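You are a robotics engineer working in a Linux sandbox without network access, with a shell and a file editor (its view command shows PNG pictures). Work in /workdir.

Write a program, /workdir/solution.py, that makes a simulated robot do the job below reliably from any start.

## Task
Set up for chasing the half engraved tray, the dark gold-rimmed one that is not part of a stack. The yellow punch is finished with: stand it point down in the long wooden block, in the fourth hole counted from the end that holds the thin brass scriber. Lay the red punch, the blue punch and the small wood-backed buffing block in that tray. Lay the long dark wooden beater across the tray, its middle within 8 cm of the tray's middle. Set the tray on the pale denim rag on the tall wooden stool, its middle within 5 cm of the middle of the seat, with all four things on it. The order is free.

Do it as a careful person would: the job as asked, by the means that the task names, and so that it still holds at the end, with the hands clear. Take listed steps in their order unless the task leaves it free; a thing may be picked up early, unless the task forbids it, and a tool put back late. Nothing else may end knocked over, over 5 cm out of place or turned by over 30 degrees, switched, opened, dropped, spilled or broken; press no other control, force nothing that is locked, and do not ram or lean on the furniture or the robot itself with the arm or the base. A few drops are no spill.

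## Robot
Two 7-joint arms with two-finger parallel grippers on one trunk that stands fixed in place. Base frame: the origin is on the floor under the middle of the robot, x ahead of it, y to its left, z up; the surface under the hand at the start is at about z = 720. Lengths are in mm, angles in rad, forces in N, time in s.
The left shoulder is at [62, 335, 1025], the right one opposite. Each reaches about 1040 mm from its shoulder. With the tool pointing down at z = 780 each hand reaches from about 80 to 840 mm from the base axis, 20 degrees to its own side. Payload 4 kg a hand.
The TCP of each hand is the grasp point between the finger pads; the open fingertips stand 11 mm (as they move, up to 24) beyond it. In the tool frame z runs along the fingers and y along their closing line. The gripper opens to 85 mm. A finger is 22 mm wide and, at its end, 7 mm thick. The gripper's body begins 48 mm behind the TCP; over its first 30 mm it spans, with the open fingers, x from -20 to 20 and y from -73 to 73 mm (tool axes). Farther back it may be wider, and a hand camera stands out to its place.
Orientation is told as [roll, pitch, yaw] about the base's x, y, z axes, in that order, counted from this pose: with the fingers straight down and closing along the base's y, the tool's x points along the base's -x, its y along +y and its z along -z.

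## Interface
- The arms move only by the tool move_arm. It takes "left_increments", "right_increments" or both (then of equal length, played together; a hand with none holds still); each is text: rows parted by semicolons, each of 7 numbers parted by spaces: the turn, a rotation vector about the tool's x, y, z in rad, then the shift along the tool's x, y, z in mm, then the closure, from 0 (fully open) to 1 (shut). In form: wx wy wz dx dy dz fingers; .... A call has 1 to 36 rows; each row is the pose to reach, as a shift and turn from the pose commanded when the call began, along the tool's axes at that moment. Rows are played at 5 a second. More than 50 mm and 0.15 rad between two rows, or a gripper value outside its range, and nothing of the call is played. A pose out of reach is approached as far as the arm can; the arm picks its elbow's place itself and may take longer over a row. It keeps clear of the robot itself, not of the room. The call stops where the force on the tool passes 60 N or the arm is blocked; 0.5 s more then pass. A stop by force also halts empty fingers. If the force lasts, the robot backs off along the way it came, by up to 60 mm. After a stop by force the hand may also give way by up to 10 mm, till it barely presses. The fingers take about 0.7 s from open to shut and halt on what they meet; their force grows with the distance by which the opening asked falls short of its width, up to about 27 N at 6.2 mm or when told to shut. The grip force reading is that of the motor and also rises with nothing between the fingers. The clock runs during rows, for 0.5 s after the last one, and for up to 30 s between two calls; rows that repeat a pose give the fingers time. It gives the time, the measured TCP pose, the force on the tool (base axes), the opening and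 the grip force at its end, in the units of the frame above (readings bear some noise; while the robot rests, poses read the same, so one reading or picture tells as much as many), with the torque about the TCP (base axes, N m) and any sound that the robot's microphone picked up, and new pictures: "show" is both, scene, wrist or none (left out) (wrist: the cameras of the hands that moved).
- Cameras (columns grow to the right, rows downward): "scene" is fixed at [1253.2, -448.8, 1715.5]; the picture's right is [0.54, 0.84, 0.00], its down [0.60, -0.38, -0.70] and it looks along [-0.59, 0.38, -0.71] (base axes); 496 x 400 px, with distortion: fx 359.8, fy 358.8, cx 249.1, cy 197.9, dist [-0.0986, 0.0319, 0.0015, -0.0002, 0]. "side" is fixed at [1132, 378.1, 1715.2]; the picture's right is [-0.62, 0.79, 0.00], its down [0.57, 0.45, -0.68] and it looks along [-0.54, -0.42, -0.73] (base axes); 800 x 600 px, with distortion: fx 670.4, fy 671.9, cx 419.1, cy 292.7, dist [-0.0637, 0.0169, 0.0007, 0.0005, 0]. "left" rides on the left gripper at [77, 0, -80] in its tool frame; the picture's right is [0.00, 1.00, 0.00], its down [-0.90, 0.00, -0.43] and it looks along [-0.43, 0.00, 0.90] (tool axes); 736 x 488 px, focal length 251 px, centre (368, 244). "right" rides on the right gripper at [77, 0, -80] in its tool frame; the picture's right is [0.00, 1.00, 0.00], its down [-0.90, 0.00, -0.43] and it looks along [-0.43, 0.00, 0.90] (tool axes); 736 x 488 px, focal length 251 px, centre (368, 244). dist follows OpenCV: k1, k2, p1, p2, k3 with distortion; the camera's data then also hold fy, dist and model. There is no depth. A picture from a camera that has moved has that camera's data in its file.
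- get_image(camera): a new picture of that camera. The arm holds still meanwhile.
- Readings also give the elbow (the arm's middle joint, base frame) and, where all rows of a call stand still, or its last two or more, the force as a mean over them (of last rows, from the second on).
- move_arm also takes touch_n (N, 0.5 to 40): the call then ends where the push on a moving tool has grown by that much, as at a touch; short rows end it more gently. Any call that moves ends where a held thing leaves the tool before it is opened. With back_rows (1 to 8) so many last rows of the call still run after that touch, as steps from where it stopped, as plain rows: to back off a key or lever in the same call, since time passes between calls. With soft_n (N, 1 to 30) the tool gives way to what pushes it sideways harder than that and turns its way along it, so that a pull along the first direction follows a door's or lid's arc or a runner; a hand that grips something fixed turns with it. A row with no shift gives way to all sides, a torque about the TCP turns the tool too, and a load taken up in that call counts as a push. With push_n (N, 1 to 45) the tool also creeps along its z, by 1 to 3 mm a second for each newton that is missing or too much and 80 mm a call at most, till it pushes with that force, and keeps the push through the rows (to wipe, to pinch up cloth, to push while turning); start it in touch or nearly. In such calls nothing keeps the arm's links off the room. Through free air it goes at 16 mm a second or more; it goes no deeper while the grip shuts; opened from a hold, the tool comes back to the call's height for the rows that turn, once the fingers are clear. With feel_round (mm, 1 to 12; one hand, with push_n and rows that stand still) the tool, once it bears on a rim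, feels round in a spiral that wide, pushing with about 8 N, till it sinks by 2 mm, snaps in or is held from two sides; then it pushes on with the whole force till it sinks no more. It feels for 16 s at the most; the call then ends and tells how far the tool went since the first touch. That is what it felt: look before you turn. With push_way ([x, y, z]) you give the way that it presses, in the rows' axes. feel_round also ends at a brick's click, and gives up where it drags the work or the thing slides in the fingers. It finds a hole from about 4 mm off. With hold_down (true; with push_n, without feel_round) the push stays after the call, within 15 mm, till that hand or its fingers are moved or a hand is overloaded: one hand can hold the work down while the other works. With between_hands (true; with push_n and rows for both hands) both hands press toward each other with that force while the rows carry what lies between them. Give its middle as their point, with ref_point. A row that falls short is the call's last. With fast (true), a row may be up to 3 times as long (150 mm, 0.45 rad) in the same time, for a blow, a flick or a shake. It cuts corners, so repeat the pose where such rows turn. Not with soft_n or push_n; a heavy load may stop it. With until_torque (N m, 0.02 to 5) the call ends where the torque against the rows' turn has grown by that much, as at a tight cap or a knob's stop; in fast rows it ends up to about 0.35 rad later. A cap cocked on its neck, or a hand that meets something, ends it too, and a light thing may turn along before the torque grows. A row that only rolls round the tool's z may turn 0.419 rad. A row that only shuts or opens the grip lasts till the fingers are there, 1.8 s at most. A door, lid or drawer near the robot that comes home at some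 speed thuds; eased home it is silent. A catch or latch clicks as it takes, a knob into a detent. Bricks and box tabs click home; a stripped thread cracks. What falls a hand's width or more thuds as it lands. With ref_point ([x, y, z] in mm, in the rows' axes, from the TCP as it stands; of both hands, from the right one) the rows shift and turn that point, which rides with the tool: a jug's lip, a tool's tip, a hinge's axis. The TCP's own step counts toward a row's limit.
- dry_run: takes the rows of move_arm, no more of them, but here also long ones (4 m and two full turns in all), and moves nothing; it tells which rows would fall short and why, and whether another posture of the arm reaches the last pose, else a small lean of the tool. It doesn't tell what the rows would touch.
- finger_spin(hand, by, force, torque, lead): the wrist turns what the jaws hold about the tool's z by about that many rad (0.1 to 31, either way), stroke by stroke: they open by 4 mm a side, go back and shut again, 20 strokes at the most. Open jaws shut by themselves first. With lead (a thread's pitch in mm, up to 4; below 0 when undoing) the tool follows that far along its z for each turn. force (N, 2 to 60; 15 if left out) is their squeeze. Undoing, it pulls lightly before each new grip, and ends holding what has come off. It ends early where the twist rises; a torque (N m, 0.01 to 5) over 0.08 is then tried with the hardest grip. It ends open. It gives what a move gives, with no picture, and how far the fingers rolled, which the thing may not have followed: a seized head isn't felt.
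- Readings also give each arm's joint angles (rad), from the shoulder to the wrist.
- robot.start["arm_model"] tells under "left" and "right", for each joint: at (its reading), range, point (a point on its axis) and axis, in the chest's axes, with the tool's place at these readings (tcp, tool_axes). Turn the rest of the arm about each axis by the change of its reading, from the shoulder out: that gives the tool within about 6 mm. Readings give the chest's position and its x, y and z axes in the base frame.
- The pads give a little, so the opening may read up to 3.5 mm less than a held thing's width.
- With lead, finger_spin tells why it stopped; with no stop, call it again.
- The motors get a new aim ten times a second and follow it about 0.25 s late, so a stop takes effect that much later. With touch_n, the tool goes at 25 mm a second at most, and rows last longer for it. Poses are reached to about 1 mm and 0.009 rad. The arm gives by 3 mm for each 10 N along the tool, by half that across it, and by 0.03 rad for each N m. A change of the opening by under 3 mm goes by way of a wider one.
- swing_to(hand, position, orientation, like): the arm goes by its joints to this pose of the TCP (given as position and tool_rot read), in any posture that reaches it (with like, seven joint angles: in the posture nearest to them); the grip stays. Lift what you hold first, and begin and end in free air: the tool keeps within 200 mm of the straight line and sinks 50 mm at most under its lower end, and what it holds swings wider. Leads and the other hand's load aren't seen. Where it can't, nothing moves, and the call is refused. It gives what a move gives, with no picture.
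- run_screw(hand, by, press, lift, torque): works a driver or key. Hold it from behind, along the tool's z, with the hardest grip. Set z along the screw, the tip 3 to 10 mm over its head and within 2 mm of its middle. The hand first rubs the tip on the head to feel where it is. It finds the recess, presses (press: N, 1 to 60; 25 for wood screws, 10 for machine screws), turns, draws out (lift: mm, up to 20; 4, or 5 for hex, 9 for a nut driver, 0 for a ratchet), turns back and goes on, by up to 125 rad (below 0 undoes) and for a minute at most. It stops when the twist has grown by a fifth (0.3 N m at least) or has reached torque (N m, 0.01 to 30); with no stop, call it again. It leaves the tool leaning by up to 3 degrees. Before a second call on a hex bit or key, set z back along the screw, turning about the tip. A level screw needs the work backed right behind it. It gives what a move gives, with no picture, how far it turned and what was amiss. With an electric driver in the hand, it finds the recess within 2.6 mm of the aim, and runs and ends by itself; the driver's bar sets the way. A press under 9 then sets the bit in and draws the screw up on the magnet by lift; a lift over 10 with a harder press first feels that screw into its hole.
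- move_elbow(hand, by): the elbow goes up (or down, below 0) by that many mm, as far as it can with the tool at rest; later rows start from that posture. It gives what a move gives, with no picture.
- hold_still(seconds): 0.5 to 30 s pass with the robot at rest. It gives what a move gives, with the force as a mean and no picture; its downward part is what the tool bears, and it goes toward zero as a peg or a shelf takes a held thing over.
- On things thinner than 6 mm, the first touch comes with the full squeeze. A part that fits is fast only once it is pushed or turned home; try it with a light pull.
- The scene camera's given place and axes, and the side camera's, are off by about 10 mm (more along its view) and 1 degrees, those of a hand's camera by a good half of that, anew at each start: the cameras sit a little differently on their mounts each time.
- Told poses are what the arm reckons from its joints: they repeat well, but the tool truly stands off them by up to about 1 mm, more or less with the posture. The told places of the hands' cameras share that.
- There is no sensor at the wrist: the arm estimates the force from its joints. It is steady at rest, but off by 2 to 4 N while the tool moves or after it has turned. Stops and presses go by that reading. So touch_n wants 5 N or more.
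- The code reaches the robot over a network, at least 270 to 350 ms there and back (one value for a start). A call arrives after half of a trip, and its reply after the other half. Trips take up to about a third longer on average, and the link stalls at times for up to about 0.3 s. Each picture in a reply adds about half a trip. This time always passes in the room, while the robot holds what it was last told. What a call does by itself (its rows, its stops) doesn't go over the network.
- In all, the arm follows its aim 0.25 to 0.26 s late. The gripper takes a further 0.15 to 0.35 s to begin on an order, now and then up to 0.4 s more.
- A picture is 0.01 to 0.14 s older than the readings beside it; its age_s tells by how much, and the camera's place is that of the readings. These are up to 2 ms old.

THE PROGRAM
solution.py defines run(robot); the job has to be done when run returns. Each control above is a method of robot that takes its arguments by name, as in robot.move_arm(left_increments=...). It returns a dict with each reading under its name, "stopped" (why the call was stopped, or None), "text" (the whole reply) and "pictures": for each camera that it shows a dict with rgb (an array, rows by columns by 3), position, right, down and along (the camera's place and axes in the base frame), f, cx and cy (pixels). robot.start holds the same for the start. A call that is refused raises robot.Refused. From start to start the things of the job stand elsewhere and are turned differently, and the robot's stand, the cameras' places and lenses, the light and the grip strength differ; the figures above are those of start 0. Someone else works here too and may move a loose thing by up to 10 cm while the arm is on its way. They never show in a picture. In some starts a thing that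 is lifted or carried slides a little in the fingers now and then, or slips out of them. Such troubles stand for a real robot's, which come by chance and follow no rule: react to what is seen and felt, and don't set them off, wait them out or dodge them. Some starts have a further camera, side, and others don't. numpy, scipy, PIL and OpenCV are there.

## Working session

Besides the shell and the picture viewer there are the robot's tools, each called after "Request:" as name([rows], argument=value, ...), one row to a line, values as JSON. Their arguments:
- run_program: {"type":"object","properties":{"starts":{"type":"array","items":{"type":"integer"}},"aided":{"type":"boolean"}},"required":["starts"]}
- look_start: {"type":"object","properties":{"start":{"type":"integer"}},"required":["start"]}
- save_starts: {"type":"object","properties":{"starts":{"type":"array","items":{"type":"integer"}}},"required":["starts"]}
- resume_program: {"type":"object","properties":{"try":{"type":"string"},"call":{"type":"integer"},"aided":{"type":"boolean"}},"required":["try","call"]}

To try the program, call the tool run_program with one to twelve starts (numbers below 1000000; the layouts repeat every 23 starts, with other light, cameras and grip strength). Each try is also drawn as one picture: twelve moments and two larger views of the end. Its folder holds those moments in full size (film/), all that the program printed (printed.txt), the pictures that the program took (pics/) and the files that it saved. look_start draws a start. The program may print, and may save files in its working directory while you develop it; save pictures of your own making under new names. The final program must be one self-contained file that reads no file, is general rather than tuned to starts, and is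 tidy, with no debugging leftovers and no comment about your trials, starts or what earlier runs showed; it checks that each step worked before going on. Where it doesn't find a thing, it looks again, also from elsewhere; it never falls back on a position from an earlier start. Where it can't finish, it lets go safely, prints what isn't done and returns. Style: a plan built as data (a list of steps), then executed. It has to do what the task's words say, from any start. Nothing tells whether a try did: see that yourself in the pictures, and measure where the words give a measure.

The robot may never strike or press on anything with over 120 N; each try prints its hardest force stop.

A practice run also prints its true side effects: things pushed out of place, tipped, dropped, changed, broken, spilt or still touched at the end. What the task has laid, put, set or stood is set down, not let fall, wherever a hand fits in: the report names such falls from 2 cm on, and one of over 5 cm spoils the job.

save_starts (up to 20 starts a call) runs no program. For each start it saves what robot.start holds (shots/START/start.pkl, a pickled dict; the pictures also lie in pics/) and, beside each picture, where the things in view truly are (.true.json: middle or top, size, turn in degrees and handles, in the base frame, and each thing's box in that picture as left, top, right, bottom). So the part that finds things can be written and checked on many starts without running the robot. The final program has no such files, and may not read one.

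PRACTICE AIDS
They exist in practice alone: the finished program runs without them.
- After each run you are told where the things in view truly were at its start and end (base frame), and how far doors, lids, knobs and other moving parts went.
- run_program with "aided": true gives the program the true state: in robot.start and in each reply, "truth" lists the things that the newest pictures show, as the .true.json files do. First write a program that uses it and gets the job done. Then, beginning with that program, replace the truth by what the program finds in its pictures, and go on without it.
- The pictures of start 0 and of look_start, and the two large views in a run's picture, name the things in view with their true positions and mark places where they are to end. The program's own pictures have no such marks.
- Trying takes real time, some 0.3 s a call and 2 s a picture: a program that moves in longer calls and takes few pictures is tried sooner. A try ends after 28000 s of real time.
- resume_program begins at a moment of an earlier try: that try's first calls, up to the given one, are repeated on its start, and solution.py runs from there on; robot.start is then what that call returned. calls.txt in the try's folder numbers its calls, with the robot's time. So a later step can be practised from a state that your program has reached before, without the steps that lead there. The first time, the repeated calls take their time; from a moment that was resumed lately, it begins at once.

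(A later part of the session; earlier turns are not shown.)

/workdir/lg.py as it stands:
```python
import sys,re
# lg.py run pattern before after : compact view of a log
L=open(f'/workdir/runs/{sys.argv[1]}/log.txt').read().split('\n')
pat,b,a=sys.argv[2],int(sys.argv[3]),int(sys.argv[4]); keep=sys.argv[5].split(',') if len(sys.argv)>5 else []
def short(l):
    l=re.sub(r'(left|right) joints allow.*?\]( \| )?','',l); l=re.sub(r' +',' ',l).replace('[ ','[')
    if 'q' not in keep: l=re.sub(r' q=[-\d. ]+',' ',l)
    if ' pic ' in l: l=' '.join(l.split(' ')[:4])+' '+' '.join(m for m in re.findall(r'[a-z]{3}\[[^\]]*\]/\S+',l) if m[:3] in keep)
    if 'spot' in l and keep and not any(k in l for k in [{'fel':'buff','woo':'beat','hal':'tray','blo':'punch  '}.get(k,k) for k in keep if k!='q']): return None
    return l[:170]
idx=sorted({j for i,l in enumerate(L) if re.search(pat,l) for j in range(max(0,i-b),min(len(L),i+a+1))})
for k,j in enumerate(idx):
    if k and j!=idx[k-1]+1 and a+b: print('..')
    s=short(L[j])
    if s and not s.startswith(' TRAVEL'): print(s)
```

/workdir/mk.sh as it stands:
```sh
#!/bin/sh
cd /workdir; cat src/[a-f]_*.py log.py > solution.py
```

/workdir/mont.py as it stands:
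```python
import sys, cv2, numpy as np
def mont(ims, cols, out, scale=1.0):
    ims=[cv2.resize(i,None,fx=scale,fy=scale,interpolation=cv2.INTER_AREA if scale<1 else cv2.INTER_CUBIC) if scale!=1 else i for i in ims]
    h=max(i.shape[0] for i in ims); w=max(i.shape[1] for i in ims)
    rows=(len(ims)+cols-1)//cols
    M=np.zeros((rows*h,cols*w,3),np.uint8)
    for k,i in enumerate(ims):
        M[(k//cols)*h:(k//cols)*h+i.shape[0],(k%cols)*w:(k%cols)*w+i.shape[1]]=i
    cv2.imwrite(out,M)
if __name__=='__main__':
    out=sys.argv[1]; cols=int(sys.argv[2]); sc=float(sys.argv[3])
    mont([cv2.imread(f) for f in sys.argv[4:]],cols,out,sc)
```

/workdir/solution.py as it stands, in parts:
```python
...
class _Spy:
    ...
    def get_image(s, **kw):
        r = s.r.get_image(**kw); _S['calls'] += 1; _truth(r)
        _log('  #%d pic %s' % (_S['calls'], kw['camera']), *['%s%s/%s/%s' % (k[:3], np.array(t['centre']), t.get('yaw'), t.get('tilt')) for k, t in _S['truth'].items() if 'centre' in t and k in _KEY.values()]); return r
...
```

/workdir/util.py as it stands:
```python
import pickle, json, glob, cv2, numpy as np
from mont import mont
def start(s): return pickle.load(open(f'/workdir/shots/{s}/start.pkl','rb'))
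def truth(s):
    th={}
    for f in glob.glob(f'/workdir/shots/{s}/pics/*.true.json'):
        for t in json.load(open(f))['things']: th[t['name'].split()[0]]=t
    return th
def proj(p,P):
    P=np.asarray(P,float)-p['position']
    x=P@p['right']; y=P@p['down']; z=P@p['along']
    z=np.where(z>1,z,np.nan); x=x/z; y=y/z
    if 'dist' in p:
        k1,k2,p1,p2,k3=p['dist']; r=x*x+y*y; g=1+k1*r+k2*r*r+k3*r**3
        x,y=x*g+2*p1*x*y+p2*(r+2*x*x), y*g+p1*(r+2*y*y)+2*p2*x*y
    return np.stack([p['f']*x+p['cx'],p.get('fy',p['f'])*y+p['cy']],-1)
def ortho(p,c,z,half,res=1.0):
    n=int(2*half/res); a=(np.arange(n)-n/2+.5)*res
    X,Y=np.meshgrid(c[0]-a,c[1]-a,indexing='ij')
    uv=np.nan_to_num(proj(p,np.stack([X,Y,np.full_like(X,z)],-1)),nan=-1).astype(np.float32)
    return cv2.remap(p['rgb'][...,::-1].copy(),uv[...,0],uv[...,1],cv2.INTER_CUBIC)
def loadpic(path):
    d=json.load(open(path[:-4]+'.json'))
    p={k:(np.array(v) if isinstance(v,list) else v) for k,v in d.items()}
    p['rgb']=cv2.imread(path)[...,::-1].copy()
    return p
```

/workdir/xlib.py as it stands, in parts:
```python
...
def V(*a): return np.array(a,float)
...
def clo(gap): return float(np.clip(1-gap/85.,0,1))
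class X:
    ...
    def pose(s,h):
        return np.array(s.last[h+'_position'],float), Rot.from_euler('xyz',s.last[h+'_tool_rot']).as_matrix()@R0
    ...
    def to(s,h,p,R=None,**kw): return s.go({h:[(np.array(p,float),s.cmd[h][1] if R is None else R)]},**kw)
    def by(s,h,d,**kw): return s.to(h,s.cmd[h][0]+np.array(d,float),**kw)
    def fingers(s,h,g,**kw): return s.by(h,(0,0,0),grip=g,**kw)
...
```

```bash
cd /workdir; ./mk.sh
```

```text
(no output)
```

Request:
run_program(starts=[14,6], aided=true)

```text
start 14: the program ran to its end; ended at 669 s after 251 calls; force stops 0; side effects: none; picture: runs/012_start14/film.png
truly, at the start (base frame, mm): yellow dot punch middle [502.0, -100.0, 737.0], turned -90.0 degrees; third hole from the left in the punch block top [530.0, 220.0, 728.0], turned -90.0 degrees; red scale punch middle [342.0, 120.0, 726.0], turned 0.0 degrees; half engraved tray middle [530.0, -100.0, 741.0], turned -90.0 degrees; blue ring punch middle [530.0, 260.0, 776.0], turned -90.0 degrees; felt buffing block middle [347.0, 225.0, 737.0], turned -125.0 degrees; wooden beater middle [613.0, -334.0, 735.0], turned -2.0 degrees; seat of the work stool top [945.0, 132.0, 1076.0], turned -90.0 degrees
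truly, at the end (base frame, mm): yellow dot punch middle [540.0, 258.0, 774.0], turned 44.0 degrees; third hole from the left in the punch block top [533.0, 222.0, 728.0], turned -91.0 degrees; red scale punch middle [523.0, -256.0, 726.0], turned 74.0 degrees; half engraved tray middle [509.0, -44.0, 755.0], turned -91.0 degrees; blue ring punch middle [550.0, -168.0, 747.0], turned -11.0 degrees; felt buffing block middle [508.0, -147.0, 750.0], turned 179.0 degrees; wooden beater middle [613.0, -334.0, 735.0], turned -2.0 degrees; seat of the work stool top [945.0, 132.0, 1076.0], turned -90.0 degrees; white line punch middle [529.0, 143.0, 776.0], turned -91.0 degrees; brass scriber middle [534.0, 113.0, 786.0], turned -87.0 degrees; punch block middle [533.0, 202.0, 741.0], turned -91.0 degrees; knotted plastic bag middle [384.0, 495.0, 740.0]; plain tray middle [666.0, 529.0, 896.0], turned 72.0 degrees; plain tray middle [666.0, 529.0, 885.0], turned -126.0 degrees; plain tray middle [666.0, 531.0, 907.0], turned 144.0 degrees; plain tray middle [667.0, 530.0, 918.0], turned 72.0 degrees
e punch to its place.
Setback: the yellow punch is not where it was seen before.
Setback: the yellow punch is not where it was seen before.
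Setback: no hand can bring the yellow punch to its place.
Setback: the left hand finds no free way back.
Setback: the left hand finds no free way back.
Setback: the left hand finds no free way back.
Setback: the left hand finds no free way back.
Setback: the left hand finds no free way back.
Setback: the left hand finds no free way back.
Setback: the left hand finds no free way back.
Setback: the left hand finds no free way back.
Setback: the left hand finds no free way back.
Setback: the left hand finds no free way back.
Setback: the left hand finds no free way back.
Setback: the left hand finds no free way back.
Setback: the left hand finds no free way back.
Setback: the left hand finds no free way back.
Setback: the left hand finds no free way back.
Setback: the left hand finds no free way back.
Setback: the left hand finds no free way back.
Setback: the left hand finds no free way back.
Setback: the left hand finds no free way back.
Setback: the left hand finds no free way back.
Setback: the left hand finds no free way back.
Setback: the left hand finds no free way back.
Setback: the left hand finds no free way back.
Setback: the left hand finds no free way back.
Setback: the left hand finds no free way back.
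Setback: the left hand finds no free way back.
Setback: the left hand finds no free way back.
Setback: the left hand finds no free way back.
Setback: the left hand finds no free way back.
Setback: the left hand finds no free way back.
Setback: the left hand finds no free way back.
Setback: the left hand finds no free way back.
Setback: the left hand finds no free way back.
Setback: the left hand finds no free way back.
Setback: the left hand finds no free way back.
Setback: the left hand finds no free way back.
Setback: the left hand finds no free way back.
Setback: the left hand finds no free way back.
Setback: the left hand finds no free way back.
Setback: the left hand finds no free way back.
Setback: the left hand finds no free way back.
Not done: the blue punch was not seen to lie in the tray.
Not done: the yellow punch was not seen to stand point down in its hole.
Not done: the red punch was not seen to lie in the tray.
Not done: the buffing block was not seen to lie in the tray.
Not done: the tray was not seen to stand on the middle of the seat.
Not done: the beater was not seen to lie across the tray.

start 6: the program ran to its end; ended at 392 s after 136 calls; force stops 0; side effects: none; picture: runs/012_start6/film.png
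truly, at the start (base frame, mm): yellow dot punch middle [452.0, -50.0, 737.0], turned -90.0 degrees; third hole from the left in the punch block top [480.0, 270.0, 728.0], turned -90.0 degrees; red scale punch middle [292.0, 170.0, 726.0], turned 0.0 degrees; half engraved tray middle [480.0, -50.0, 741.0], turned -90.0 degrees; blue ring punch middle [480.0, 310.0, 776.0], turned -90.0 degrees; felt buffing block middle [262.0, 279.0, 737.0], turned 87.0 degrees; wooden beater middle [762.0, -275.0, 735.0], turned 68.0 degrees; seat of the work stool top [895.0, 182.0, 1076.0], turned -90.0 degrees
truly, at the end (base frame, mm): yellow dot punch middle [482.0, 273.0, 776.0], turned 30.0 degrees; third hole from the left in the punch block top [480.0, 270.0, 728.0], turned -90.0 degrees; red scale punch middle [841.0, 194.0, 1092.0], turned -30.0 degrees; half engraved tray middle [885.0, 169.0, 1096.0], turned -49.0 degrees; blue ring punch middle [866.0, 230.0, 1093.0], turned -118.0 degrees; felt buffing block middle [838.0, 133.0, 1103.0], turned 153.0 degrees; wooden beater middle [890.0, 183.0, 1130.0], turned 164.0 degrees; seat of the work stool top [895.0, 182.0, 1076.0], turned -90.0 degrees; plain tray middle [622.0, 587.0, 952.0], turned 36.0 degrees; plain tray middle [625.0, 594.0, 963.0], turned -72.0 degrees; plain tray middle [627.0, 600.0, 974.0], turned -162.0 degrees; plain tray middle [620.0, 585.0, 941.0], turned -90.0 degrees; plain tray middle [617.0, 583.0, 930.0], turned 36.0 degrees; plain tray middle [617.0, 580.0, 918.0], turned 72.0 degrees; plain tray middle [616.0, 581.0, 907.0], turned 144.0 degrees; knotted plastic bag middle [334.0, 545.0, 740.0]
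Setback: the fingers did not get the buffing block.
Done.
```

```bash
cd /workdir; uniq -c runs/012_start14/printed.txt | head -30; python lg.py 012_start14 'STEP|SETBACK|CLOSE|LOWER|AIM|INSERT|SURVEY' 0 0 | uniq -c | head -90
```

```text
      1 Setback: the tray is no longer in the fingers.
      1 Setback: no hand can bring the blue punch to its place.
      5 Setback: the red punch did not come to rest where it should.
      1 Setback: no hand can bring the blue punch to its place.
      2 Setback: the yellow punch is not where it was seen before.
      1 Setback: no hand can bring the yellow punch to its place.
     41 Setback: the left hand finds no free way back.
      1 Not done: the blue punch was not seen to lie in the tray.
      1 Not done: the yellow punch was not seen to stand point down in its hole.
      1 Not done: the red punch was not seen to lie in the tray.
      1 Not done: the buffing block was not seen to lie in the tray.
      1 Not done: the tray was not seen to stand on the middle of the seat.
      1 Not done: the beater was not seen to lie across the tray.
      1 SURVEY table 719.0 seat [935. 124.2 1076. ] [193.6 113.2] stacks [array([665.9, 533.1, 1008. ])] tools 2 mounts [array([7.4, 1.6, -5. , 15.4, -2.7, -10.3]), array([-4.4, 
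      1 STEP blue punch cpu=14
      1  CLOSE blue punch True tool-grasp [-0. 0.6 0.1] z [67.3 -63.8 -37.4]
      1  AIM [539.4 -47.2 736.5] -66
      1  LOWER 5.1
      1 STEP yellow punch cpu=18
      1  LOWER -0.5
      1  CLOSE yellow punch True tool-grasp [-0.3 -0.3 1.2] z [30.8 -1.7 -95.1]
      1  AIM [530. 221.3 775. ] 120
      1  INSERT True [-0.6 -0.4 -3.9]
      1 STEP red punch cpu=39
      1  LOWER -0.9
      1  CLOSE red punch True tool-grasp [0.1 -0.2 1. ] z [0.5 -0.2 -100. ]
      1  AIM [498.9 -55.7 736.5] -66
      1  LOWER 1.2
      1 STEP buffing block cpu=41
      1  CLOSE buffing block True tool-grasp [0.5 -0.6 0.8] z [-0.4 0. -100. ]
      1  AIM [458.2 -116. 747. ] -66
      1  LOWER 1.6
      1 STEP yellow punch cpu=44
      1 STEP tray cpu=45
      1  CLOSE tray True tool-grasp [0.5 -1.2 1.1] z [32.6 -72.3 -60.9]
      1 SETBACK the tray is no longer in the fingers
      1 STEP blue punch cpu=46
      1 SETBACK no hand can bring the blue punch to its place
      1 STEP red punch cpu=48
      1  LOWER -0.3
      1  CLOSE red punch True tool-grasp [-0.1 -0.6 1.6] z [-25.2 7.1 -96.5]
      1  AIM [485.5 -0.7 736.5] -66
      1  LOWER 19.7
      1  LOWER 19.9
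      1 SETBACK the red punch did not come to rest where it should
      1  AIM [523. -249.8 725.5] -16
      1  LOWER 1.8
      1 STEP red punch cpu=50
      1  LOWER -0.1
      1  CLOSE red punch True tool-grasp [0.4 -0.3 2. ] z [48.6 -12.9 -86.4]
      1  AIM [484.5 15.4 736.5] 117
      2  LOWER 24.0
      1 SETBACK the red punch did not come to rest where it should
      1  AIM [523.9 -252.8 725.5] -16
      1  LOWER 1.9
      1 STEP red punch cpu=56
      1  LOWER -1.2
      1  CLOSE red punch True tool-grasp [-0.1 0.2 0.8] z [-0.3 -0.4 -100. ]
      1  AIM [488.3 -8.6 736.5] 114
      2  LOWER 21.3
      1 SETBACK the red punch did not come to rest where it should
      1  AIM [521.5 -253.7 725.5] -16
      1  LOWER 0.5
      1 STEP red punch cpu=59
      1  LOWER -1.2
      1  CLOSE red punch True tool-grasp [0.4 0.1 1. ] z [0. 0. -100.]
      1  AIM [493. 26.9 736.5] -63
      1  LOWER 26.7
      1  LOWER 26.8
      1 SETBACK the red punch did not come to rest where it should
      1  AIM [521.2 -255.1 725.5] -16
      1  LOWER 1.2
      1 STEP red punch cpu=63
      1  LOWER -0.3
      1  CLOSE red punch True tool-grasp [-0.2 0. 2.1] z [48. -14.3 -86.5]
      1  AIM [485. 15.6 736.5] 117
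      2  LOWER 23.9
      1 SETBACK the red punch did not come to rest where it should
      1  AIM [522.4 -256.5 725.5] -16
      1  LOWER 1.4
      1 STEP yellow punch cpu=68
      1  CLOSE yellow punch True tool-grasp [-0.3 -0.1 0. ] z [66.2 -69.8 -27.1]
      1  AIM [533.7 260.3 775. ] 135
      1  INSERT True [-1.7 1.4 0.3]
      1 STEP blue punch cpu=78
      1 SETBACK no hand can bring the blue punch to its place
      1 STEP yellow punch cpu=81
      1 SETBACK the yellow punch is not where it was seen before
      1 STEP yellow punch cpu=82
      1 SETBACK the yellow punch is not where it was seen before
      1 STEP yellow punch cpu=88
      1 SETBACK no hand can bring the yellow punch to its place
      1 STEP red punch cpu=93
      1 SETBACK the left hand finds no free way back
      1 STEP red punch cpu=106
      1 SETBACK the left hand finds no free way back
      1 STEP red punch cpu=119
      1 SETBACK the left hand finds no free way back
      1 STEP red punch cpu=132
      1 SETBACK the left hand finds no free way back
      1 STEP red punch cpu=144
      1 SETBACK the left hand finds no free way back
      1 STEP red punch cpu=156
```

View /workdir/runs/012_start14/film.png

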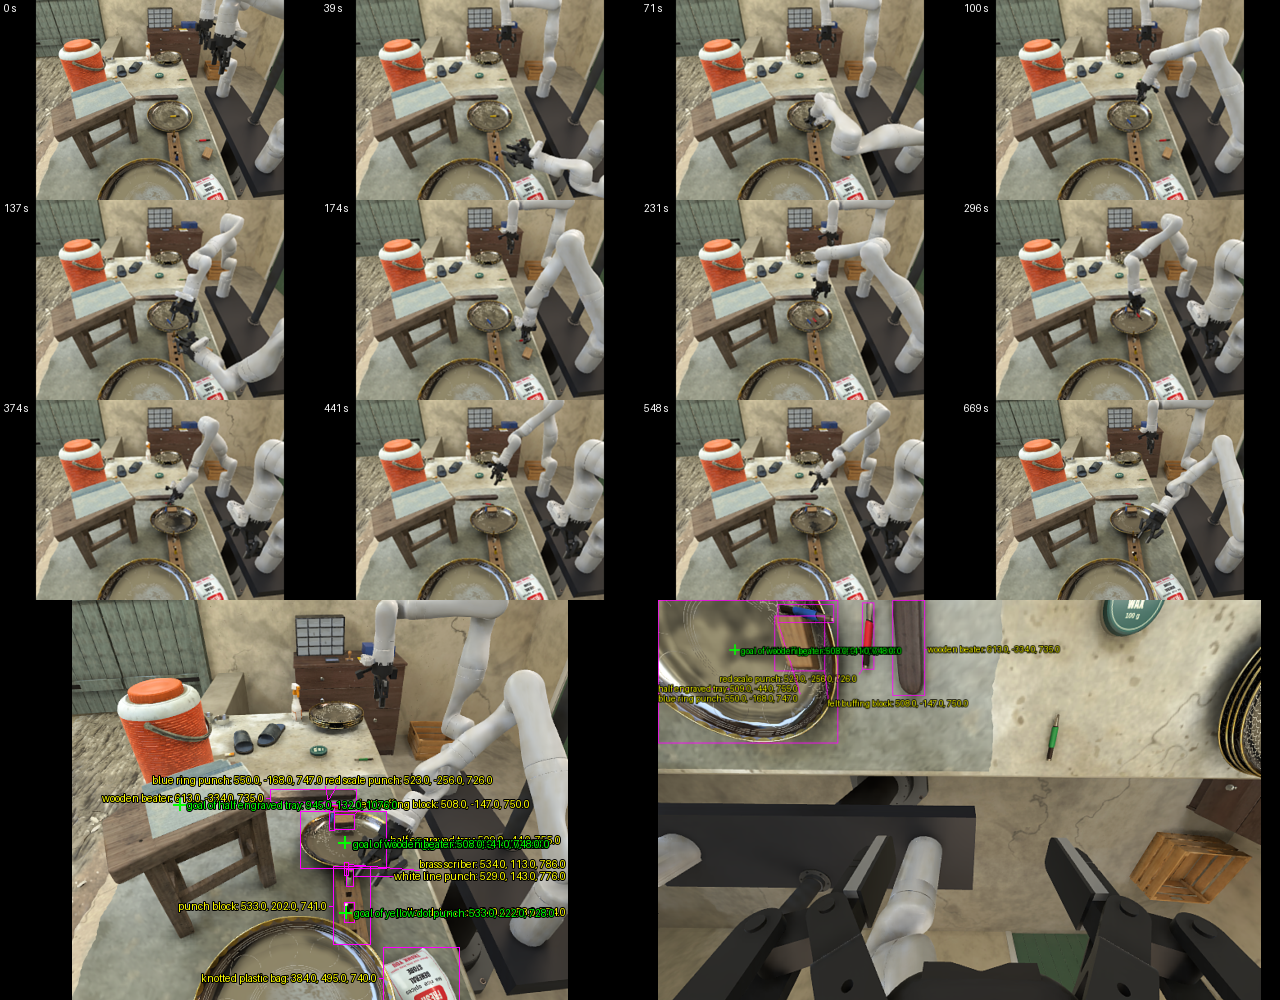

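```bash
cd /workdir; python lg.py 012_start14 'CLOSE tray' 6 16 hal,red,blu,fel; echo; python lg.py 012_start6 'CLOSE tray' 3 16 hal,red,blu,fel;  python lg.py 012_start6 'STEP|SETBACK|CLOSE|LOWER|AIM|INSERT|SURVEY' 0 0 | uniq -c | head -90
```

```text
 spot red pu ok 0.90 [501.7 -61.7 736.5] -63 err=[2.7 -2.7 -0.5] yaw 3
 spot blue p ok 0.94 [541.6 -49.2 736.5] -62 err=[1.6 -2.2 -0.5] yaw 0
 spot buffin ok 0.78 [463.1 -125.9 747. ] 114 err=[4.1 -7.9 -2. ] yaw 0
 #87 move t=250 l n=5 p=[454.3 75.1 778.7] F=[1.8 -3.8 0.6] gap=22.0 gf=0 
 #88 move t=252 l n=10 touch p=[468.9 41.6 751.8] F=[-0.9 1.1 0.3] gap=22.0 gf=0 
 #89 move t=254 l n=1 p=[469.2 40.3 753.1] F=[-0.4 -0.5 2.6] gap=3.3 gf=16 
 CLOSE tray True tool-grasp [0.5 -1.2 1.1] z [32.6 -72.3 -60.9]
 #90 move t=257 l n=12 p=[467.5 42.1 821.4] F=[-0.8 -0.2 -6.6] gap=12.3 gf=20 
 #91 move t=260 l n=24 p=[467. 41. 970.8] F=[-1.9 0.2 -1.3] gap=0.0 gf=15 stopped in row 10 (left hand): the held thing left the tool; the commanded pose is now the
SETBACK the tray is no longer in the fingers
STEP blue punch cpu=46
 #92 move t=265 l n=18 p=[504. -75.4 953.6] F=[-1.4 5.4 0. ] gap=85.1 gf=0 
 #93 pic left red[524. -250. 726.]/75.0/90 hal[509. -44. 755.]/-91.0/9 blu[551. -168. 747.]/-10.0/103 fel[508. -147. 750.]/179.0/3
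 spot tray ok 0.28 [511.2 -40.9 740. ] 0 err=[2.2 3.1 -15. ] yaw 0
 spot red pu ok 0.81 [523.6 -249.8 725.5] -17 err=[-0.4 0.2 -0.5] yaw 88
 spot blue p ok 0.79 [552.1 -166.3 745.1] -103 err=[1.1 1.7 -1.9] yaw 0
 spot buffin ok 0.80 [507.8 -147.6 748.4] 178 err=[-0.2 -0.6 -1.6] yaw -1
 spot tray ok 0.28 [511.2 -40.9 740. ] 0 err=[2.2 3.1 -15. ] yaw 0
SETBACK no hand can bring the blue punch to its place
STEP red punch cpu=48
 #94 move t=271 l n=14 p=[351.4 429.9 1099. ] F=[-2.5 4.7 0. ] gap=85.1 gf=0 

 #90 move t=249 l n=5 p=[416.3 130.7 779.4] F=[1.3 5.4 0.3] gap=22.5 gf=0 
 #91 move t=252 l n=9 touch p=[422.9 95.9 753.1] F=[-1.2 -0.6 -1.4] gap=22.5 gf=0 
 #92 move t=253 l n=1 p=[424.1 94.7 754.3] F=[1.1 -3.4 1.4] gap=3.5 gf=21 
 CLOSE tray True tool-grasp [0.8 -0.9 1.3] z [13.5 -79.6 -59. ]
 #93 move t=256 l n=12 p=[422.2 95.9 823. ] F=[-1.9 0. -7.5] gap=7.2 gf=24 
 #94 move t=263 l n=24 p=[444.1 106.2 1217.2] F=[-0.8 -0.1 -6.3] gap=8.5 gf=24 
 #95 move t=269 l n=24 p=[704.4 222.6 1216.5] F=[-1.1 -1.4 -6.5] gap=9.2 gf=23 
 #96 move t=271 l n=5 p=[746.6 240.3 1215.9] F=[-0.4 -1.8 -6.5] gap=9.2 gf=24 
 AIM [885.4 176.8 1094.5] 155
 #97 move t=277 l n=21 touch p=[748. 240.8 1115. ] F=[-1.1 -1.7 -5.3] gap=4.5 gf=20 
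 #98 move t=279 l n=13 touch p=[748.1 242.5 1109.2] F=[0.6 0.6 1. ] gap=3.2 gf=20 stopped in row 7 (left hand): the force on the tool changed by as much as was asked; the
 LOWER 2.7
 #99 move t=282 l n=1 p=[748. 242.9 1108.1] F=[0. 1.1 1.5] gap=22.0 gf=0 
 #100 move t=284 l n=9 p=[719.9 263.3 1223.8] F=[1.7 1.7 -0.4] gap=22.0 gf=0 
 #101 move t=289 l n=21 p=[711.8 211.3 1309.2] F=[-1.1 0.5 0.1] gap=85.2 gf=0 
 #102 pic left red[842. 194. 1092.]/-29.0/90 hal[886. 170. 1096.]/-50.0/0 blu[867. 230. 1093.]/-119.0/90 fel[839. 134. 1103.]/152.0/0
 spot tray ok 0.29 [885.8 169.1 1094.5] 155 err=[-0.2 -0.9 -1.5] yaw 0
 spot red pu ok 1.01 [842.1 193.4 1091. ] -28 err=[0.1 -0.6 -1. ] yaw 1
      1 SURVEY table 720.0 seat [885.4 176.8 1073.5] [191.4 119. ] stacks [array([608.7, 568.7, 1015.9])] tools 2 mounts [array([0.7, 0.2, 0.3, -1.3, -0.8, 3.6]), array([0.5, -1.
      1 STEP blue punch cpu=14
      1  CLOSE blue punch True tool-grasp [-0.1 0. 0.2] z [66.8 -65.1 -36.1]
      1  AIM [503.5 7.1 737.5] 110
      1  LOWER 4.9
      1 STEP yellow punch cpu=19
      1  LOWER -1.8
      1  CLOSE yellow punch True tool-grasp [-0. -0.2 0. ] z [30.9 -1.3 -95.1]
      1  AIM [480.1 270. 776. ] 120
      1  INSERT True [0.5 -0.4 -2.1]
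      1 STEP red punch cpu=32
      1  LOWER -2.1
      1  CLOSE red punch True tool-grasp [1.1 -0.4 0.2] z [0.4 -0. -100. ]
      1  AIM [462.1 -2.4 737.5] -70
      1  LOWER -0.1
      1 STEP buffing block cpu=34
      1  CLOSE buffing block False tool-grasp [5.6 -0.1 21.5] z [-25.7 1.4 -96.6]
      1 SETBACK the fingers did not get the buffing block
      1 STEP buffing block cpu=35
      1  CLOSE buffing block True tool-grasp [-0. 0.7 0.6] z [-26. 2.1 -96.5]
      1  AIM [414.9 -46. 748. ] -70
      1  LOWER 0.8
      1 STEP tray cpu=39
      1  CLOSE tray True tool-grasp [0.8 -0.9 1.3] z [13.5 -79.6 -59. ]
      1  AIM [885.4 176.8 1094.5] 155
      1  LOWER 2.7
      1 STEP beater cpu=49
      1  CLOSE beater True tool-grasp [-0.2 0.3 0.5] z [-0. -0.5 -100. ]
      1  AIM [479.2 -48.4 735. ] -45
      1  LOWER 0.6
      1 STEP beater cpu=51
      1  CLOSE beater True tool-grasp [0.1 -0.2 -0.1] z [56.6 -55.1 -61.3]
      1  AIM [891.5 183. 1130.5] -16
      1  LOWER -0.5
```

```bash
cd /workdir; cat xlib.py | head -60; grep -n "" runs/012_start14/calls.txt | sed -n '84,93p' | cut -c1-160; ls runs; for i in 3 4 5 6 7 8; do echo "== e$i"; grep -c tray e$i.py; done
```

```text
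import numpy as np, cv2, pickle
from scipy.spatial.transform import Rotation as Rot
np.set_printoptions(precision=2,suppress=True,linewidth=160)
R0=np.diag([-1.,1.,-1.])
def V(*a): return np.array(a,float)
def unit(v): return np.asarray(v,float)/np.linalg.norm(v)
def rv(v): return Rot.from_rotvec(v).as_matrix()
def logr(R): return Rot.from_matrix(R).as_rotvec()
def tool(az,tilt,cam_top=True):
    """tool leaning by tilt (deg) so that it points toward azimuth az (deg)"""
    a,t=np.radians(az),np.radians(tilt)
    h=V(np.cos(a),np.sin(a),0); z=h*np.sin(t)-V(0,0,1)*np.cos(t); x=h*np.cos(t)+V(0,0,1)*np.sin(t)
    if not cam_top: x=-x
    return np.column_stack([x,np.cross(z,x),z])
def clo(gap): return float(np.clip(1-gap/85.,0,1))
class X:
    def __init__(s,robot):
        s.r=robot; s.last=robot.start; s.grip={'left':0.,'right':0.}
        s.cmd={h:s.pose(h) for h in s.grip}
        s.st0=robot.start if 'arm_model' in robot.start else None
    def pose(s,h):
        return np.array(s.last[h+'_position'],float), Rot.from_euler('xyz',s.last[h+'_tool_rot']).as_matrix()@R0
    def rep(s,h,tag=''):
        l=s.last; p,R=s.pose(h); cp,cR=s.cmd[h]
        print(f"{tag:10s} t={l['clock']:.1f} {h[0]} p={p} dp={p-cp} dr={logr(R@cR.T)*1000} F={l[h+'_wrist_force']} T={l[h+'_torque']} gap={l[h+'_finger_gap']} gf={l[h+'_finger_force']} q={np.array(l[h+'_joint angles'])} el={l[h+'_elbow']} stop={l['stopped']}")
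    def go(s,tg,step=40,rstep=0.13,grip=None,hold=0,tag='',**kw):
        """tg: {hand:[(p,R),...]}"""
        n=len(next(iter(tg.values()))); paths={h:[] for h in tg}; cur={h:s.cmd[h] for h in tg}
        for i in range(n):
            k=1
            for h in tg:
                p,R=tg[h][i]; k=max(k,int(np.ceil(max(np.linalg.norm(p-cur[h][0])/step,np.linalg.norm(logr(cur[h][1].T@R))/rstep))))
            for h in tg:
                p,R=tg[h][i]; p0,Ra=cur[h]; w=logr(Ra.T@R)
                paths[h]+=[(p0+(p-p0)*j/k,Ra@rv(w*j/k)) for j in range(1,k+1)]; cur[h]=(np.array(p,float),R)
        for h in tg:
            paths[h]+=[paths[h][-1]]*hold
            if grip is not None: s.grip[h]=grip
        N=len(paths[h]); show=kw.pop('show',None)
        for a in range(0,N,36):
            args=dict(kw)
            if show and a+36>=N: args['show']=show
            for h in tg:
                p0,Ra=s.cmd[h]
                args[h+'_increments']=';'.join(' '.join(f'{v:.5f}' for v in [*logr(Ra.T@R),*(Ra.T@(p-p0)),s.grip[h]]) for p,R in paths[h][a:a+36])
            s.last=s.r.move_arm(**args)
            for h in tg:
                s.cmd[h]=paths[h][a:a+36][-1]; s.rep(h,tag)
            extra=[l for l in s.last['text'].split('\n') if not l.startswith(('clock','left_','right_','chest')) and 'joints allow' not in l]
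            if extra: print('    >>',extra)
            if s.last['stopped'] or 'out of reach' in s.last['text']:
                for h in tg: s.cmd[h]=s.pose(h)
                return False
        return True
    def to(s,h,p,R=None,**kw): return s.go({h:[(np.array(p,float),s.cmd[h][1] if R is None else R)]},**kw)
    def by(s,h,d,**kw): return s.to(h,s.cmd[h][0]+np.array(d,float),**kw)
    def fingers(s,h,g,**kw): return s.by(h,(0,0,0),grip=g,**kw)
    def swing(s,h,p,R,like=None):
        kw={} if like is None else dict(like=list(map(float,like)))
        s.last=s.r.swing_to(hand=h,position=list(map(float,p)),orientation=list(map(float,Rot.from_matrix(R@R0.T).as_euler('xyz'))),**kw)
84:84 245.0 s move_arm
85:85 246.7 s move_arm
86:86 247.1 s get_image
87:87 249.7 s move_arm
88:88 252.5 s move_arm
89:89 254.0 s move_arm
90:90 257.2 s move_arm
91:91 260.2 s move_arm
92:92 264.8 s move_arm
93:93 265.2 s get_image
003_start0
004_start0
005_start0
006_start1
007_start1
008_start0
008_start2
008_start3
008_start4
009_start0
009_start10
009_start11
009_start12
009_start13
009_start14
009_start15
009_start5
009_start6
009_start7
009_start8
009_start9
010_start13
010_start14
010_start6
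011_start0
011_start3
012_start14
012_start6
== e3
1
== e4
0
== e5
0
== e6
0
== e7
0
== e8
0
```

```bash
cd /workdir; cat > e9.py <<'E'
def run(robot):
    x=X(robot); x.grip['left']=1.0; h='left'
    p0,R=x.pose(h)
    def hold(n,t=2):
        for i in range(n):
            x.last=robot.hold_still(seconds=t); l=x.last
            print('     hold t=%.1f gap=%.1f gf=%.1f F=%s T=%s'%(l['clock'],l['left_finger_gap'],l['left_finger_force'],l['left_wrist_force'],l['left_torque']))
    def trial(name,p,R,first=False):
        print('=====',name)
        if not first:
            x.to(h,p,R,step=3,grip=clo(22),tag='in'); x.fingers(h,1.0,tag='shut')
        for k in range(3):
            if not x.by(h,(0,0,30),step=5,tag='up'): return False
            if x.last['left_finger_gap']>14: break
        hold(3)
        robot.get_image(camera='scene')
        x.to(h,p+V(0,0,1),step=5,tag='down'); x.fingers(h,clo(22),tag='open')
        return True
    trial('base',p0,R,True) and trial('deeper5',p0+5*R[:,2],R) and trial('deeper10',p0+10*R[:,2],R)
E
cat xlib.py e9.py > solution.py; sed -i 's/ q={np.array(l\[h+._joint angles.\])} el={l\[h+._elbow.\]}//; s/ dr={logr(R@cR.T)\*1000}//' solution.py
```

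```text
(no output)
```

Request:
resume_program(try="012_start14", call=89)

```text
start 14: the program ran to its end; ended at 326 s after 31 calls; force stops 0; side effects: none; picture: runs/013_start14/film.png
truly, at the start (base frame, mm): yellow dot punch middle [502.0, -100.0, 737.0], turned -90.0 degrees; third hole from the left in the punch block top [530.0, 220.0, 728.0], turned -90.0 degrees; red scale punch middle [342.0, 120.0, 726.0], turned 0.0 degrees; half engraved tray middle [530.0, -100.0, 741.0], turned -90.0 degrees; blue ring punch middle [530.0, 260.0, 776.0], turned -90.0 degrees; felt buffing block middle [347.0, 225.0, 737.0], turned -125.0 degrees; wooden beater middle [613.0, -334.0, 735.0], turned -2.0 degrees; seat of the work stool top [945.0, 132.0, 1076.0], turned -90.0 degrees
truly, at the end (base frame, mm): yellow dot punch middle [533.0, 222.0, 776.0], turned 29.0 degrees; third hole from the left in the punch block top [530.0, 220.0, 728.0], turned -90.0 degrees; red scale punch middle [547.0, -179.0, 739.0], turned -48.0 degrees; half engraved tray middle [525.0, -103.0, 741.0], turned -92.0 degrees; blue ring punch middle [584.0, -197.0, 750.0], turned -2.0 degrees; felt buffing block middle [518.0, -192.0, 752.0], turned 127.0 degrees; wooden beater middle [613.0, -334.0, 735.0], turned -2.0 degrees; seat of the work stool top [945.0, 132.0, 1076.0], turned -90.0 degrees; brass scriber middle [530.0, 111.0, 786.0], turned -90.0 degrees; white line punch middle [527.0, 140.0, 776.0], turned -90.0 degrees; punch block middle [530.0, 200.0, 741.0], turned -90.0 degrees; green star punch middle [352.0, -620.0, 726.0], turned -90.0 degrees; knotted plastic bag middle [384.0, 495.0, 740.0]
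top=None
open       t=276.1 l p=[468.3  42.5 755.8] dp=[-1.1  2.4  1.7] F=[-1.2, 0.4, 0.2] T=[0.01, -0.33, 0.2] gap=22.0 gf=0.0 stop=None
===== deeper5
in         t=277.3 l p=[469.5  37.5 749.4] dp=[-1.53  1.02 -0.66] F=[-1.7, 1.3, 0.7] T=[0.14, -0.23, 0.36] gap=22.0 gf=0.1 stop=None
shut       t=279.0 l p=[470.2  36.3 750.9] dp=[-0.83 -0.18  0.84] F=[-0.1, -1.3, 3.3] T=[0.29, -0.11, 0.21] gap=2.9 gf=15.2 stop=None
up         t=281.1 l p=[468.7  38.2 778.3] dp=[-2.33  1.72 -1.76] F=[-2.2, 0.9, -5.1] T=[0.74, -0.14, 0.04] gap=7.7 gf=19.7 stop=None
up         t=283.9 l p=[469.6  37.5 809.4] dp=[-1.43  1.02 -0.66] F=[-1.2, 1.1, -4.3] T=[0.81, 0.05, -0.02] gap=12.3 gf=20.2 stop=None
up         t=286.0 l p=[469.2  37.9 838.9] dp=[-1.83  1.42 -1.16] F=[-1.6, 0.0, -5.9] T=[0.56, -0.03, 0.02] gap=16.7 gf=19.4 stop=None
     hold t=288.8 gap=16.7 gf=20.0 F=[-0.7, 0.0, -5.4] T=[0.67, 0.01, -0.11]
     hold t=291.6 gap=16.7 gf=20.0 F=[-0.5, 0.2, -5.3] T=[0.65, -0.01, -0.15]
     hold t=294.5 gap=16.7 gf=19.9 F=[-0.4, -0.2, -5.1] T=[0.74, 0.02, -0.1]
down       t=299.4 l p=[469.9  37.8 752.9] dp=[-1.13  1.32  1.84] F=[-2.6, 2.6, 4.7] T=[0.62, 0.17, 0.18] gap=4.0 gf=16.7 stop=None
open       t=302.0 l p=[469.9  38.7 752.2] dp=[-1.13  2.22  1.14] F=[-0.9, -0.5, 0.8] T=[0.34, -0.21, 0.15] gap=22.0 gf=0.0 stop=None
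===== deeper10
in         t=303.3 l p=[470.8  35.5 748.4] dp=[-1.86  2.63  1.39] F=[-4.4, 4.6, 7.4] T=[0.06, -0.22, 0.35] gap=21.1 gf=0.1 stop=None
shut       t=304.7 l p=[472.6  32.2 748.3] dp=[-0.06 -0.67  1.29] F=[-0.1, -2.0, 3.7] T=[0.02, 0.1, 0.02] gap=3.5 gf=16.2 stop=None
up         t=306.8 l p=[470.7  34.5 776.5] dp=[-1.96  1.63 -0.51] F=[-1.6, 0.8, -5.9] T=[0.66, -0.11, 0.29] gap=7.7 gf=19.7 stop=None
up         t=308.9 l p=[470.9  34.6 805.7] dp=[-1.76  1.73 -1.31] F=[-1.9, -0.1, -7.8] T=[0.54, -0.19, 0.25] gap=12.3 gf=20.2 stop=None
up         t=310.9 l p=[470.2  34.5 835.5] dp=[-2.46  1.63 -1.51] F=[-0.9, 1.0, -7.0] T=[0.63, 0.04, -0.08] gap=15.2 gf=20.0 stop=None
     hold t=313.7 gap=15.2 gf=19.8 F=[-0.9, 1.2, -6.9] T=[0.64, 0.07, -0.02]
     hold t=316.6 gap=15.2 gf=19.8 F=[-1.0, 0.7, -7.0] T=[0.71, 0.11, 0.05]
     hold t=319.4 gap=15.2 gf=19.6 F=[-1.7, 0.3, -6.8] T=[0.84, 0.0, 0.14]
down       t=324.3 l p=[471.2  34.6 749.4] dp=[-1.46  1.73  1.39] F=[-2.2, 2.3, 3.3] T=[0.51, 0.19, 0.09] gap=3.5 gf=16.4 stop=None
open       t=326.2 l p=[471.2  34.6 749.6] dp=[-1.46  1.73  1.59] F=[-1.2, 1.1, -0.3] T=[0.05, -0.23, 0.23] gap=22.0 gf=0.1 stop=None
```

```bash
cd /workdir; head -12 runs/013_start14/printed.txt | cut -c1-170; ls runs/013_start14/pics | tail -8; python - <<'E'
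import cv2,glob
from mont import mont
fs=sorted(glob.glob('runs/013_start14/pics/*scene.png'))[-3:]
mont([cv2.imread(f) for f in fs],3,'v/a.png',1)
E
```

```text
===== base
up         t=256.0 l p=[467.3  41.4 781.7] dp=[-2.1  1.3 -1.4] F=[-2.0, 0.3, -6.7] T=[0.56, -0.24, 0.05] gap=7.3 gf=19.8 stop=None
up         t=258.0 l p=[467.9  41.7 811.8] dp=[-1.5  1.6 -1.3] F=[-2.1, 0.1, -6.3] T=[0.73, -0.08, 0.19] gap=11.2 gf=19.9 stop=None
up         t=260.1 l p=[467.5  42.1 841.6] dp=[-1.9  2.  -1.5] F=[-1.7, 0.1, -5.7] T=[0.51, -0.15, 0.13] gap=14.7 gf=19.6 stop=None
     hold t=262.9 gap=14.7 gf=20.4 F=[-1.3, 0.2, -6.3] T=[0.45, -0.11, 0.15]
     hold t=265.7 gap=14.7 gf=19.6 F=[-1.3, 0.5, -6.1] T=[0.43, -0.12, 0.17]
     hold t=268.7 gap=14.7 gf=20.3 F=[-1.3, 0.7, -6.3] T=[0.38, -0.12, 0.14]
down       t=273.6 l p=[468.5  42.3 755.9] dp=[-0.9  2.2  1.8] F=[-2.1, 1.5, 4.6] T=[0.48, -0.07, 0.49] gap=3.5 gf=16.2 stop=None
open       t=276.1 l p=[468.3  42.5 755.8] dp=[-1.1  2.4  1.7] F=[-1.2, 0.4, 0.2] T=[0.01, -0.33, 0.2] gap=22.0 gf=0.0 stop=None
===== deeper5
in         t=277.3 l p=[469.5  37.5 749.4] dp=[-1.53  1.02 -0.66] F=[-1.7, 1.3, 0.7] T=[0.14, -0.23, 0.36] gap=22.0 gf=0.1 stop=None
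shut       t=279.0 l p=[470.2  36.3 750.9] dp=[-0.83 -0.18  0.84] F=[-0.1, -1.3, 3.3] T=[0.29, -0.11, 0.21] gap=2.9 gf=15.2 stop=None
122_scene.json
122_scene.png
134_scene.json
134_scene.png
146_scene.json
146_scene.png
```

View /workdir/v/a.png

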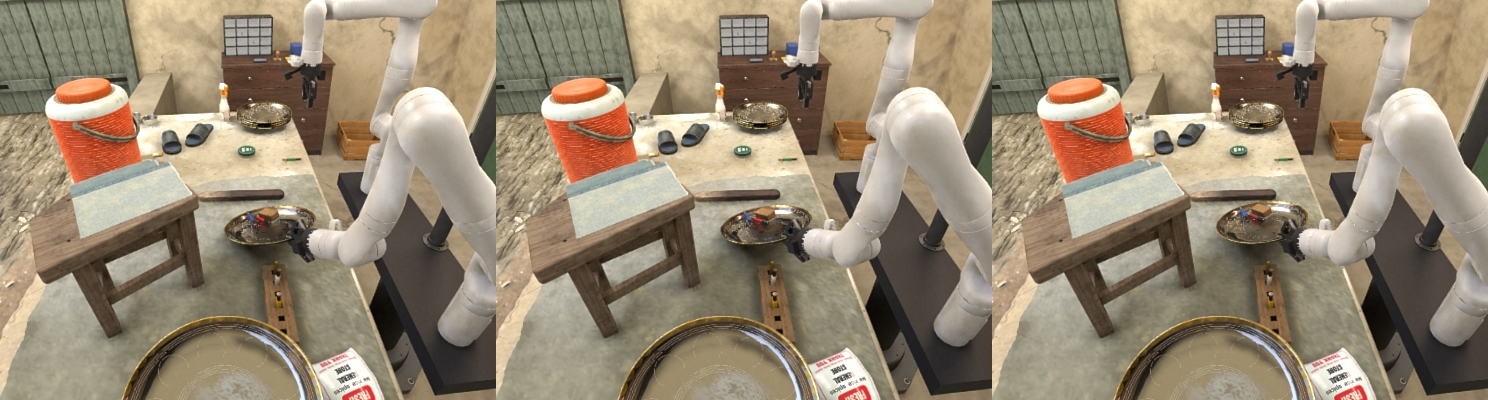

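```bash
cd /workdir; grep -n "spot punch" runs/012_start14/log.txt | cut -c1-90 | awk '{$1=$1};1' | tail -32; python lg.py 012_start14 'INSERT True \[-1.7' 0 26 q,yel | cut -c1-150; python - <<'E'
from util import start
print(start(0)['arm_model']['left']['range'])
E
```

```text
14: spot punch ok 1.00 [530. 201.3 740. ] 90
26: spot punch ok 1.38 [530.4 200.5 740. ] 90
30: spot punch ok 1.38 [530. 201.3 740. ] 90
87: spot punch MISSING 0.22
94: spot punch ok 1.16 [530. 201.3 740. ] 90
108: spot punch ok 1.35 [530. 201.3 740. ] 90
179: spot punch ok 1.34 [530. 201.3 740. ] 90
415: spot punch ok 0.93 [530.4 242.7 740. ] 90
444: spot punch ok 1.11 [530.2 202.5 740. ] 90
463: spot punch MISSING 0.14
467: spot punch ok 0.88 [533.8 240.2 740. ] 89
472: spot punch MISSING 0.30
476: spot punch ok 1.08 [533.5 240.3 740. ] 89
497: spot punch ok 0.95 [533.5 240.3 740. ] 89
517: spot punch ok 1.12 [532.8 203.3 740. ] 89
532: spot punch ok 1.08 [532.8 203.3 740. ] 89
 INSERT True [-1.7 1.4 0.3]
 #234 move t=614 l n=1 p=[520.9 272.7 790.7] F=[0.8 1.1 1. ] gap=36.7 gf=0 q=-0.81 1.23 -0.33 2.26 -1.89 1.02 -2.72 
 #235 move t=617 l n=9 p=[490.6 302.7 894.5] F=[0.4 0.2 -1.1] gap=36.7 gf=0 q=-0.94 0.89 -0.34 2.38 -1.71 1.00 -3.01 
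 #236 move t=622 r n=20 p=[349.8 -430. 1100.9] F=[1.6 0.1 -1.8] gap=84.7 gf=0 q=0.50 -0.05 0.81 1.72 0.04 1.46 0.30 
 #237 move t=628 l n=24 p=[309.8 200.1 907.8] F=[0.9 4. -0.3] gap=85.1 gf=0 q=-0.77 0.60 -0.63 2.21 -0.55 0.92 -1.77 
 #238 move t=634 l n=24 p=[500.8 265.3 970.1] F=[2.4 4.4 -1.7] gap=85.1 gf=0 q=-0.69 0.29 -1.00 2.05 0.55 0.55 -0.50 
 #239 pic left yel[540. 258. 774.]/44.0/18
 spot yellow ok 0.46 [534.2 256.5 774.7] standing err=[-5.8 -1.5 0.7] yaw 0
STEP blue punch cpu=78
 #240 move t=639 l n=16 p=[493.2 -5.5 954.2] F=[3.1 4.9 -1.4] gap=85.1 gf=0 q=0.45 0.41 -0.28 1.78 0.24 0.54 -0.20 
 #241 pic left yel[540. 258. 774.]/44.0/18
 #242 move t=644 l n=13 p=[535.3 3.6 1035.6] F=[2.5 3. -2.8] gap=85.1 gf=0 q=0.03 0.81 -0.86 0.98 0.15 1.46 1.38 
 #243 pic left yel[540. 258. 774.]/44.0/18
[[-3.05433, 3.05433], [-2.19911, 2.19911], [-3.05433, 3.05433], [0.03491, 2.53073], [-3.05433, 3.05433], [-2.04204, 2.04204], [-3.05433, 3.05433]]
```

```bash
cd /workdir; python lg.py 012_start6 'STEP yellow' 0 42 q,yel,blo | cut -c1-140
```

```text
STEP yellow punch cpu=19
 #28 move t=84 l n=23 p=[420.6 -50.5 890. ] F=[1.5 3.6 0. ] gap=36.8 gf=0 q=0.57 0.64 -0.60 1.69 0.81 0.91 1.59 
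 #29 pic left yel[452. -50. 737.]/-90.0/90
 spot yellow ok 0.97 [454.1 -49.3 737.5] -3 err=[2.1 0.7 0.5] yaw 0
 #30 move t=89 l n=5 p=[425.1 -47.6 801.4] F=[3. 1.7 0. ] gap=36.8 gf=0 q=0.63 0.77 -0.48 1.78 0.99 0.71 1.43 
 #31 move t=91 l n=8 touch p=[439.4 -48.8 767.1] F=[-1.1 1.2 -0.9] gap=36.8 gf=0 q=0.64 0.84 -0.43 1.76 1.05 0.65 1.39 
 #32 move t=94 l n=10 touch p=[438.3 -48.8 756.4] F=[1.1 0.3 0.6] gap=36.8 gf=0 q=0.66 0.86 -0.41 1.77 1.08 0.63 1.36 stopped in row 9 (left
 LOWER -1.8
 #33 move t=95 l n=1 p=[438.7 -48.7 758.2] F=[2.2 0.7 0.5] gap=36.8 gf=0 q=0.65 0.85 -0.42 1.77 1.07 0.63 1.37 
 #34 move t=96 l n=1 p=[438.7 -48.8 758.2] F=[2.1 0.8 0.1] gap=12.8 gf=24 q=0.65 0.85 -0.42 1.77 1.07 0.63 1.37 
 CLOSE yellow punch True tool-grasp [-0. -0.2 0. ] z [30.9 -1.3 -95.1]
 #35 move t=98 l n=6 p=[438.2 -48.4 828.7] F=[-1.8 -0.5 -1.2] gap=12.8 gf=23 q=0.58 0.74 -0.53 1.73 0.93 0.77 1.53 
 #36 move t=106 l n=24 p=[450.9 89.3 1061.9] F=[-2.4 -1.5 -2.1] gap=12.5 gf=23 q=-0.05 0.52 -0.68 1.29 -0.01 1.49 1.74 
 #37 move t=113 l n=24 p=[470.2 288.7 1030. ] F=[-5.6 -2.7 0.4] gap=12.5 gf=24 q=-1.16 0.56 -0.65 2.16 -1.15 1.06 2.51 
 #38 move t=114 l n=4 p=[470. 288.3 901.5] F=[-5.3 -1.9 0.2] gap=12.5 gf=24 q=-1.11 0.95 -0.59 2.21 -1.23 0.82 2.91 
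 #39 pic left yel[481. 269. 888.]/30.0/0
 #40 move t=120 r n=17 p=[460.3 223.7 956.3] F=[-0.4 3.2 2.2] gap=85.2 gf=0 q=1.01 0.67 0.13 1.28 -0.13 0.76 0.10 
 #41 pic right yel[481. 270. 888.]/30.0/0
 AIM [480.1 270. 776. ] 120
 #42 move t=122 l n=1 p=[470.2 287.6 905.7] F=[-5.7 -1.5 -0.6] gap=12.5 gf=24 q=-1.11 0.94 -0.60 2.21 -1.22 0.83 2.90 
 #43 move t=125 l n=6 p=[469.7 288.8 837.4] F=[-4.5 -3. -0.3] gap=12.5 gf=24 q=-1.12 1.15 -0.59 2.18 -1.23 0.71 3.06 
 #44 move t=130 l n=21 touch p=[470.3 287.5 789.3] F=[0.4 0.3 1.6] gap=12.5 gf=24 q=-1.29 1.45 -0.82 2.12 -0.89 0.41 2.85 stopped in row 21 
 INSERT True [0.5 -0.4 -2.1]
 #45 move t=131 l n=1 p=[470.3 287.5 789.3] F=[0.6 -0.2 0.6] gap=36.8 gf=0 q=-1.29 1.45 -0.82 2.12 -0.89 0.41 2.85 
 #46 move t=134 l n=9 p=[448. 324.8 893.1] F=[-0.5 -0.1 -0.6] gap=36.8 gf=0 q=-1.42 1.15 -0.91 2.17 -0.75 0.59 2.53 
 #47 move t=139 r n=20 p=[350.6 -429.4 1099.8] F=[-0.9 3. 2.5] gap=85.2 gf=0 q=0.29 -0.04 0.61 1.72 0.02 1.45 0.32 
 #48 move t=145 l n=16 p=[446.2 274.2 970.3] F=[1.1 -0.9 -0.1] gap=85.2 gf=0 q=-0.26 0.04 -0.40 2.20 0.01 0.46 0.01 
 #49 pic left yel[482. 273. 776.]/30.0/6
 spot yellow ok 0.48 [482.9 267.9 775.7] standing err=[0.9 -5.1 -0.3] yaw 0
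```

```bash
cd /workdir; python lg.py 012_start14 '#24[4-9]|#25[01]' 0 3 q,yel | cut -c1-150 | head -24
```

```text
 #244 move t=648 l n=9 p=[516.4 270. 924.4] F=[2.5 2.9 -0.6] gap=85.1 gf=0 q=-0.66 0.51 -0.73 1.88 -0.10 0.66 1.17 
 #245 pic left yel[540. 258. 774.]/44.0/18
 spot yellow ok 0.69 [535.2 263.4 775. ] standing err=[-4.8 5.4 1. ] yaw 0
SETBACK no hand can bring the blue punch to its place
..
 #246 move t=654 l n=14 p=[496. 305.2 897. ] F=[2.1 2.7 -2.2] gap=36.7 gf=0 q=-1.44 1.38 -1.25 2.33 0.03 -0.07 1.54 
 #247 pic left yel[540. 258. 774.]/44.0/18
 spot yellow MISSING 0.32 
SETBACK the yellow punch is not where it was seen before
..
 #248 move t=658 l n=12 p=[502.3 267.5 990.3] F=[4.3 3.9 -2.9] gap=84.7 gf=0 q=0.07 0.13 -0.08 2.02 0.02 0.56 -0.01 
 #249 pic left yel[540. 258. 774.]/44.0/18
 spot yellow ok 0.52 [534. 264.4 775. ] standing err=[-6. 6.4 1. ] yaw 0
..
 #250 move t=668 l n=14 p=[494.5 226.3 904.3] F=[4.4 1.9 -1.5] gap=37.6 gf=0 q=1.53 0.93 0.99 2.12 0.76 0.51 -2.29 
 #251 pic left yel[540. 258. 774.]/44.0/18
 spot yellow ok 0.50 [553. 255.8 767.5] 154 err=[13. -2.2 -6.5] yaw 0
SETBACK the yellow punch is not where it was seen before
STEP yellow punch cpu=88
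```

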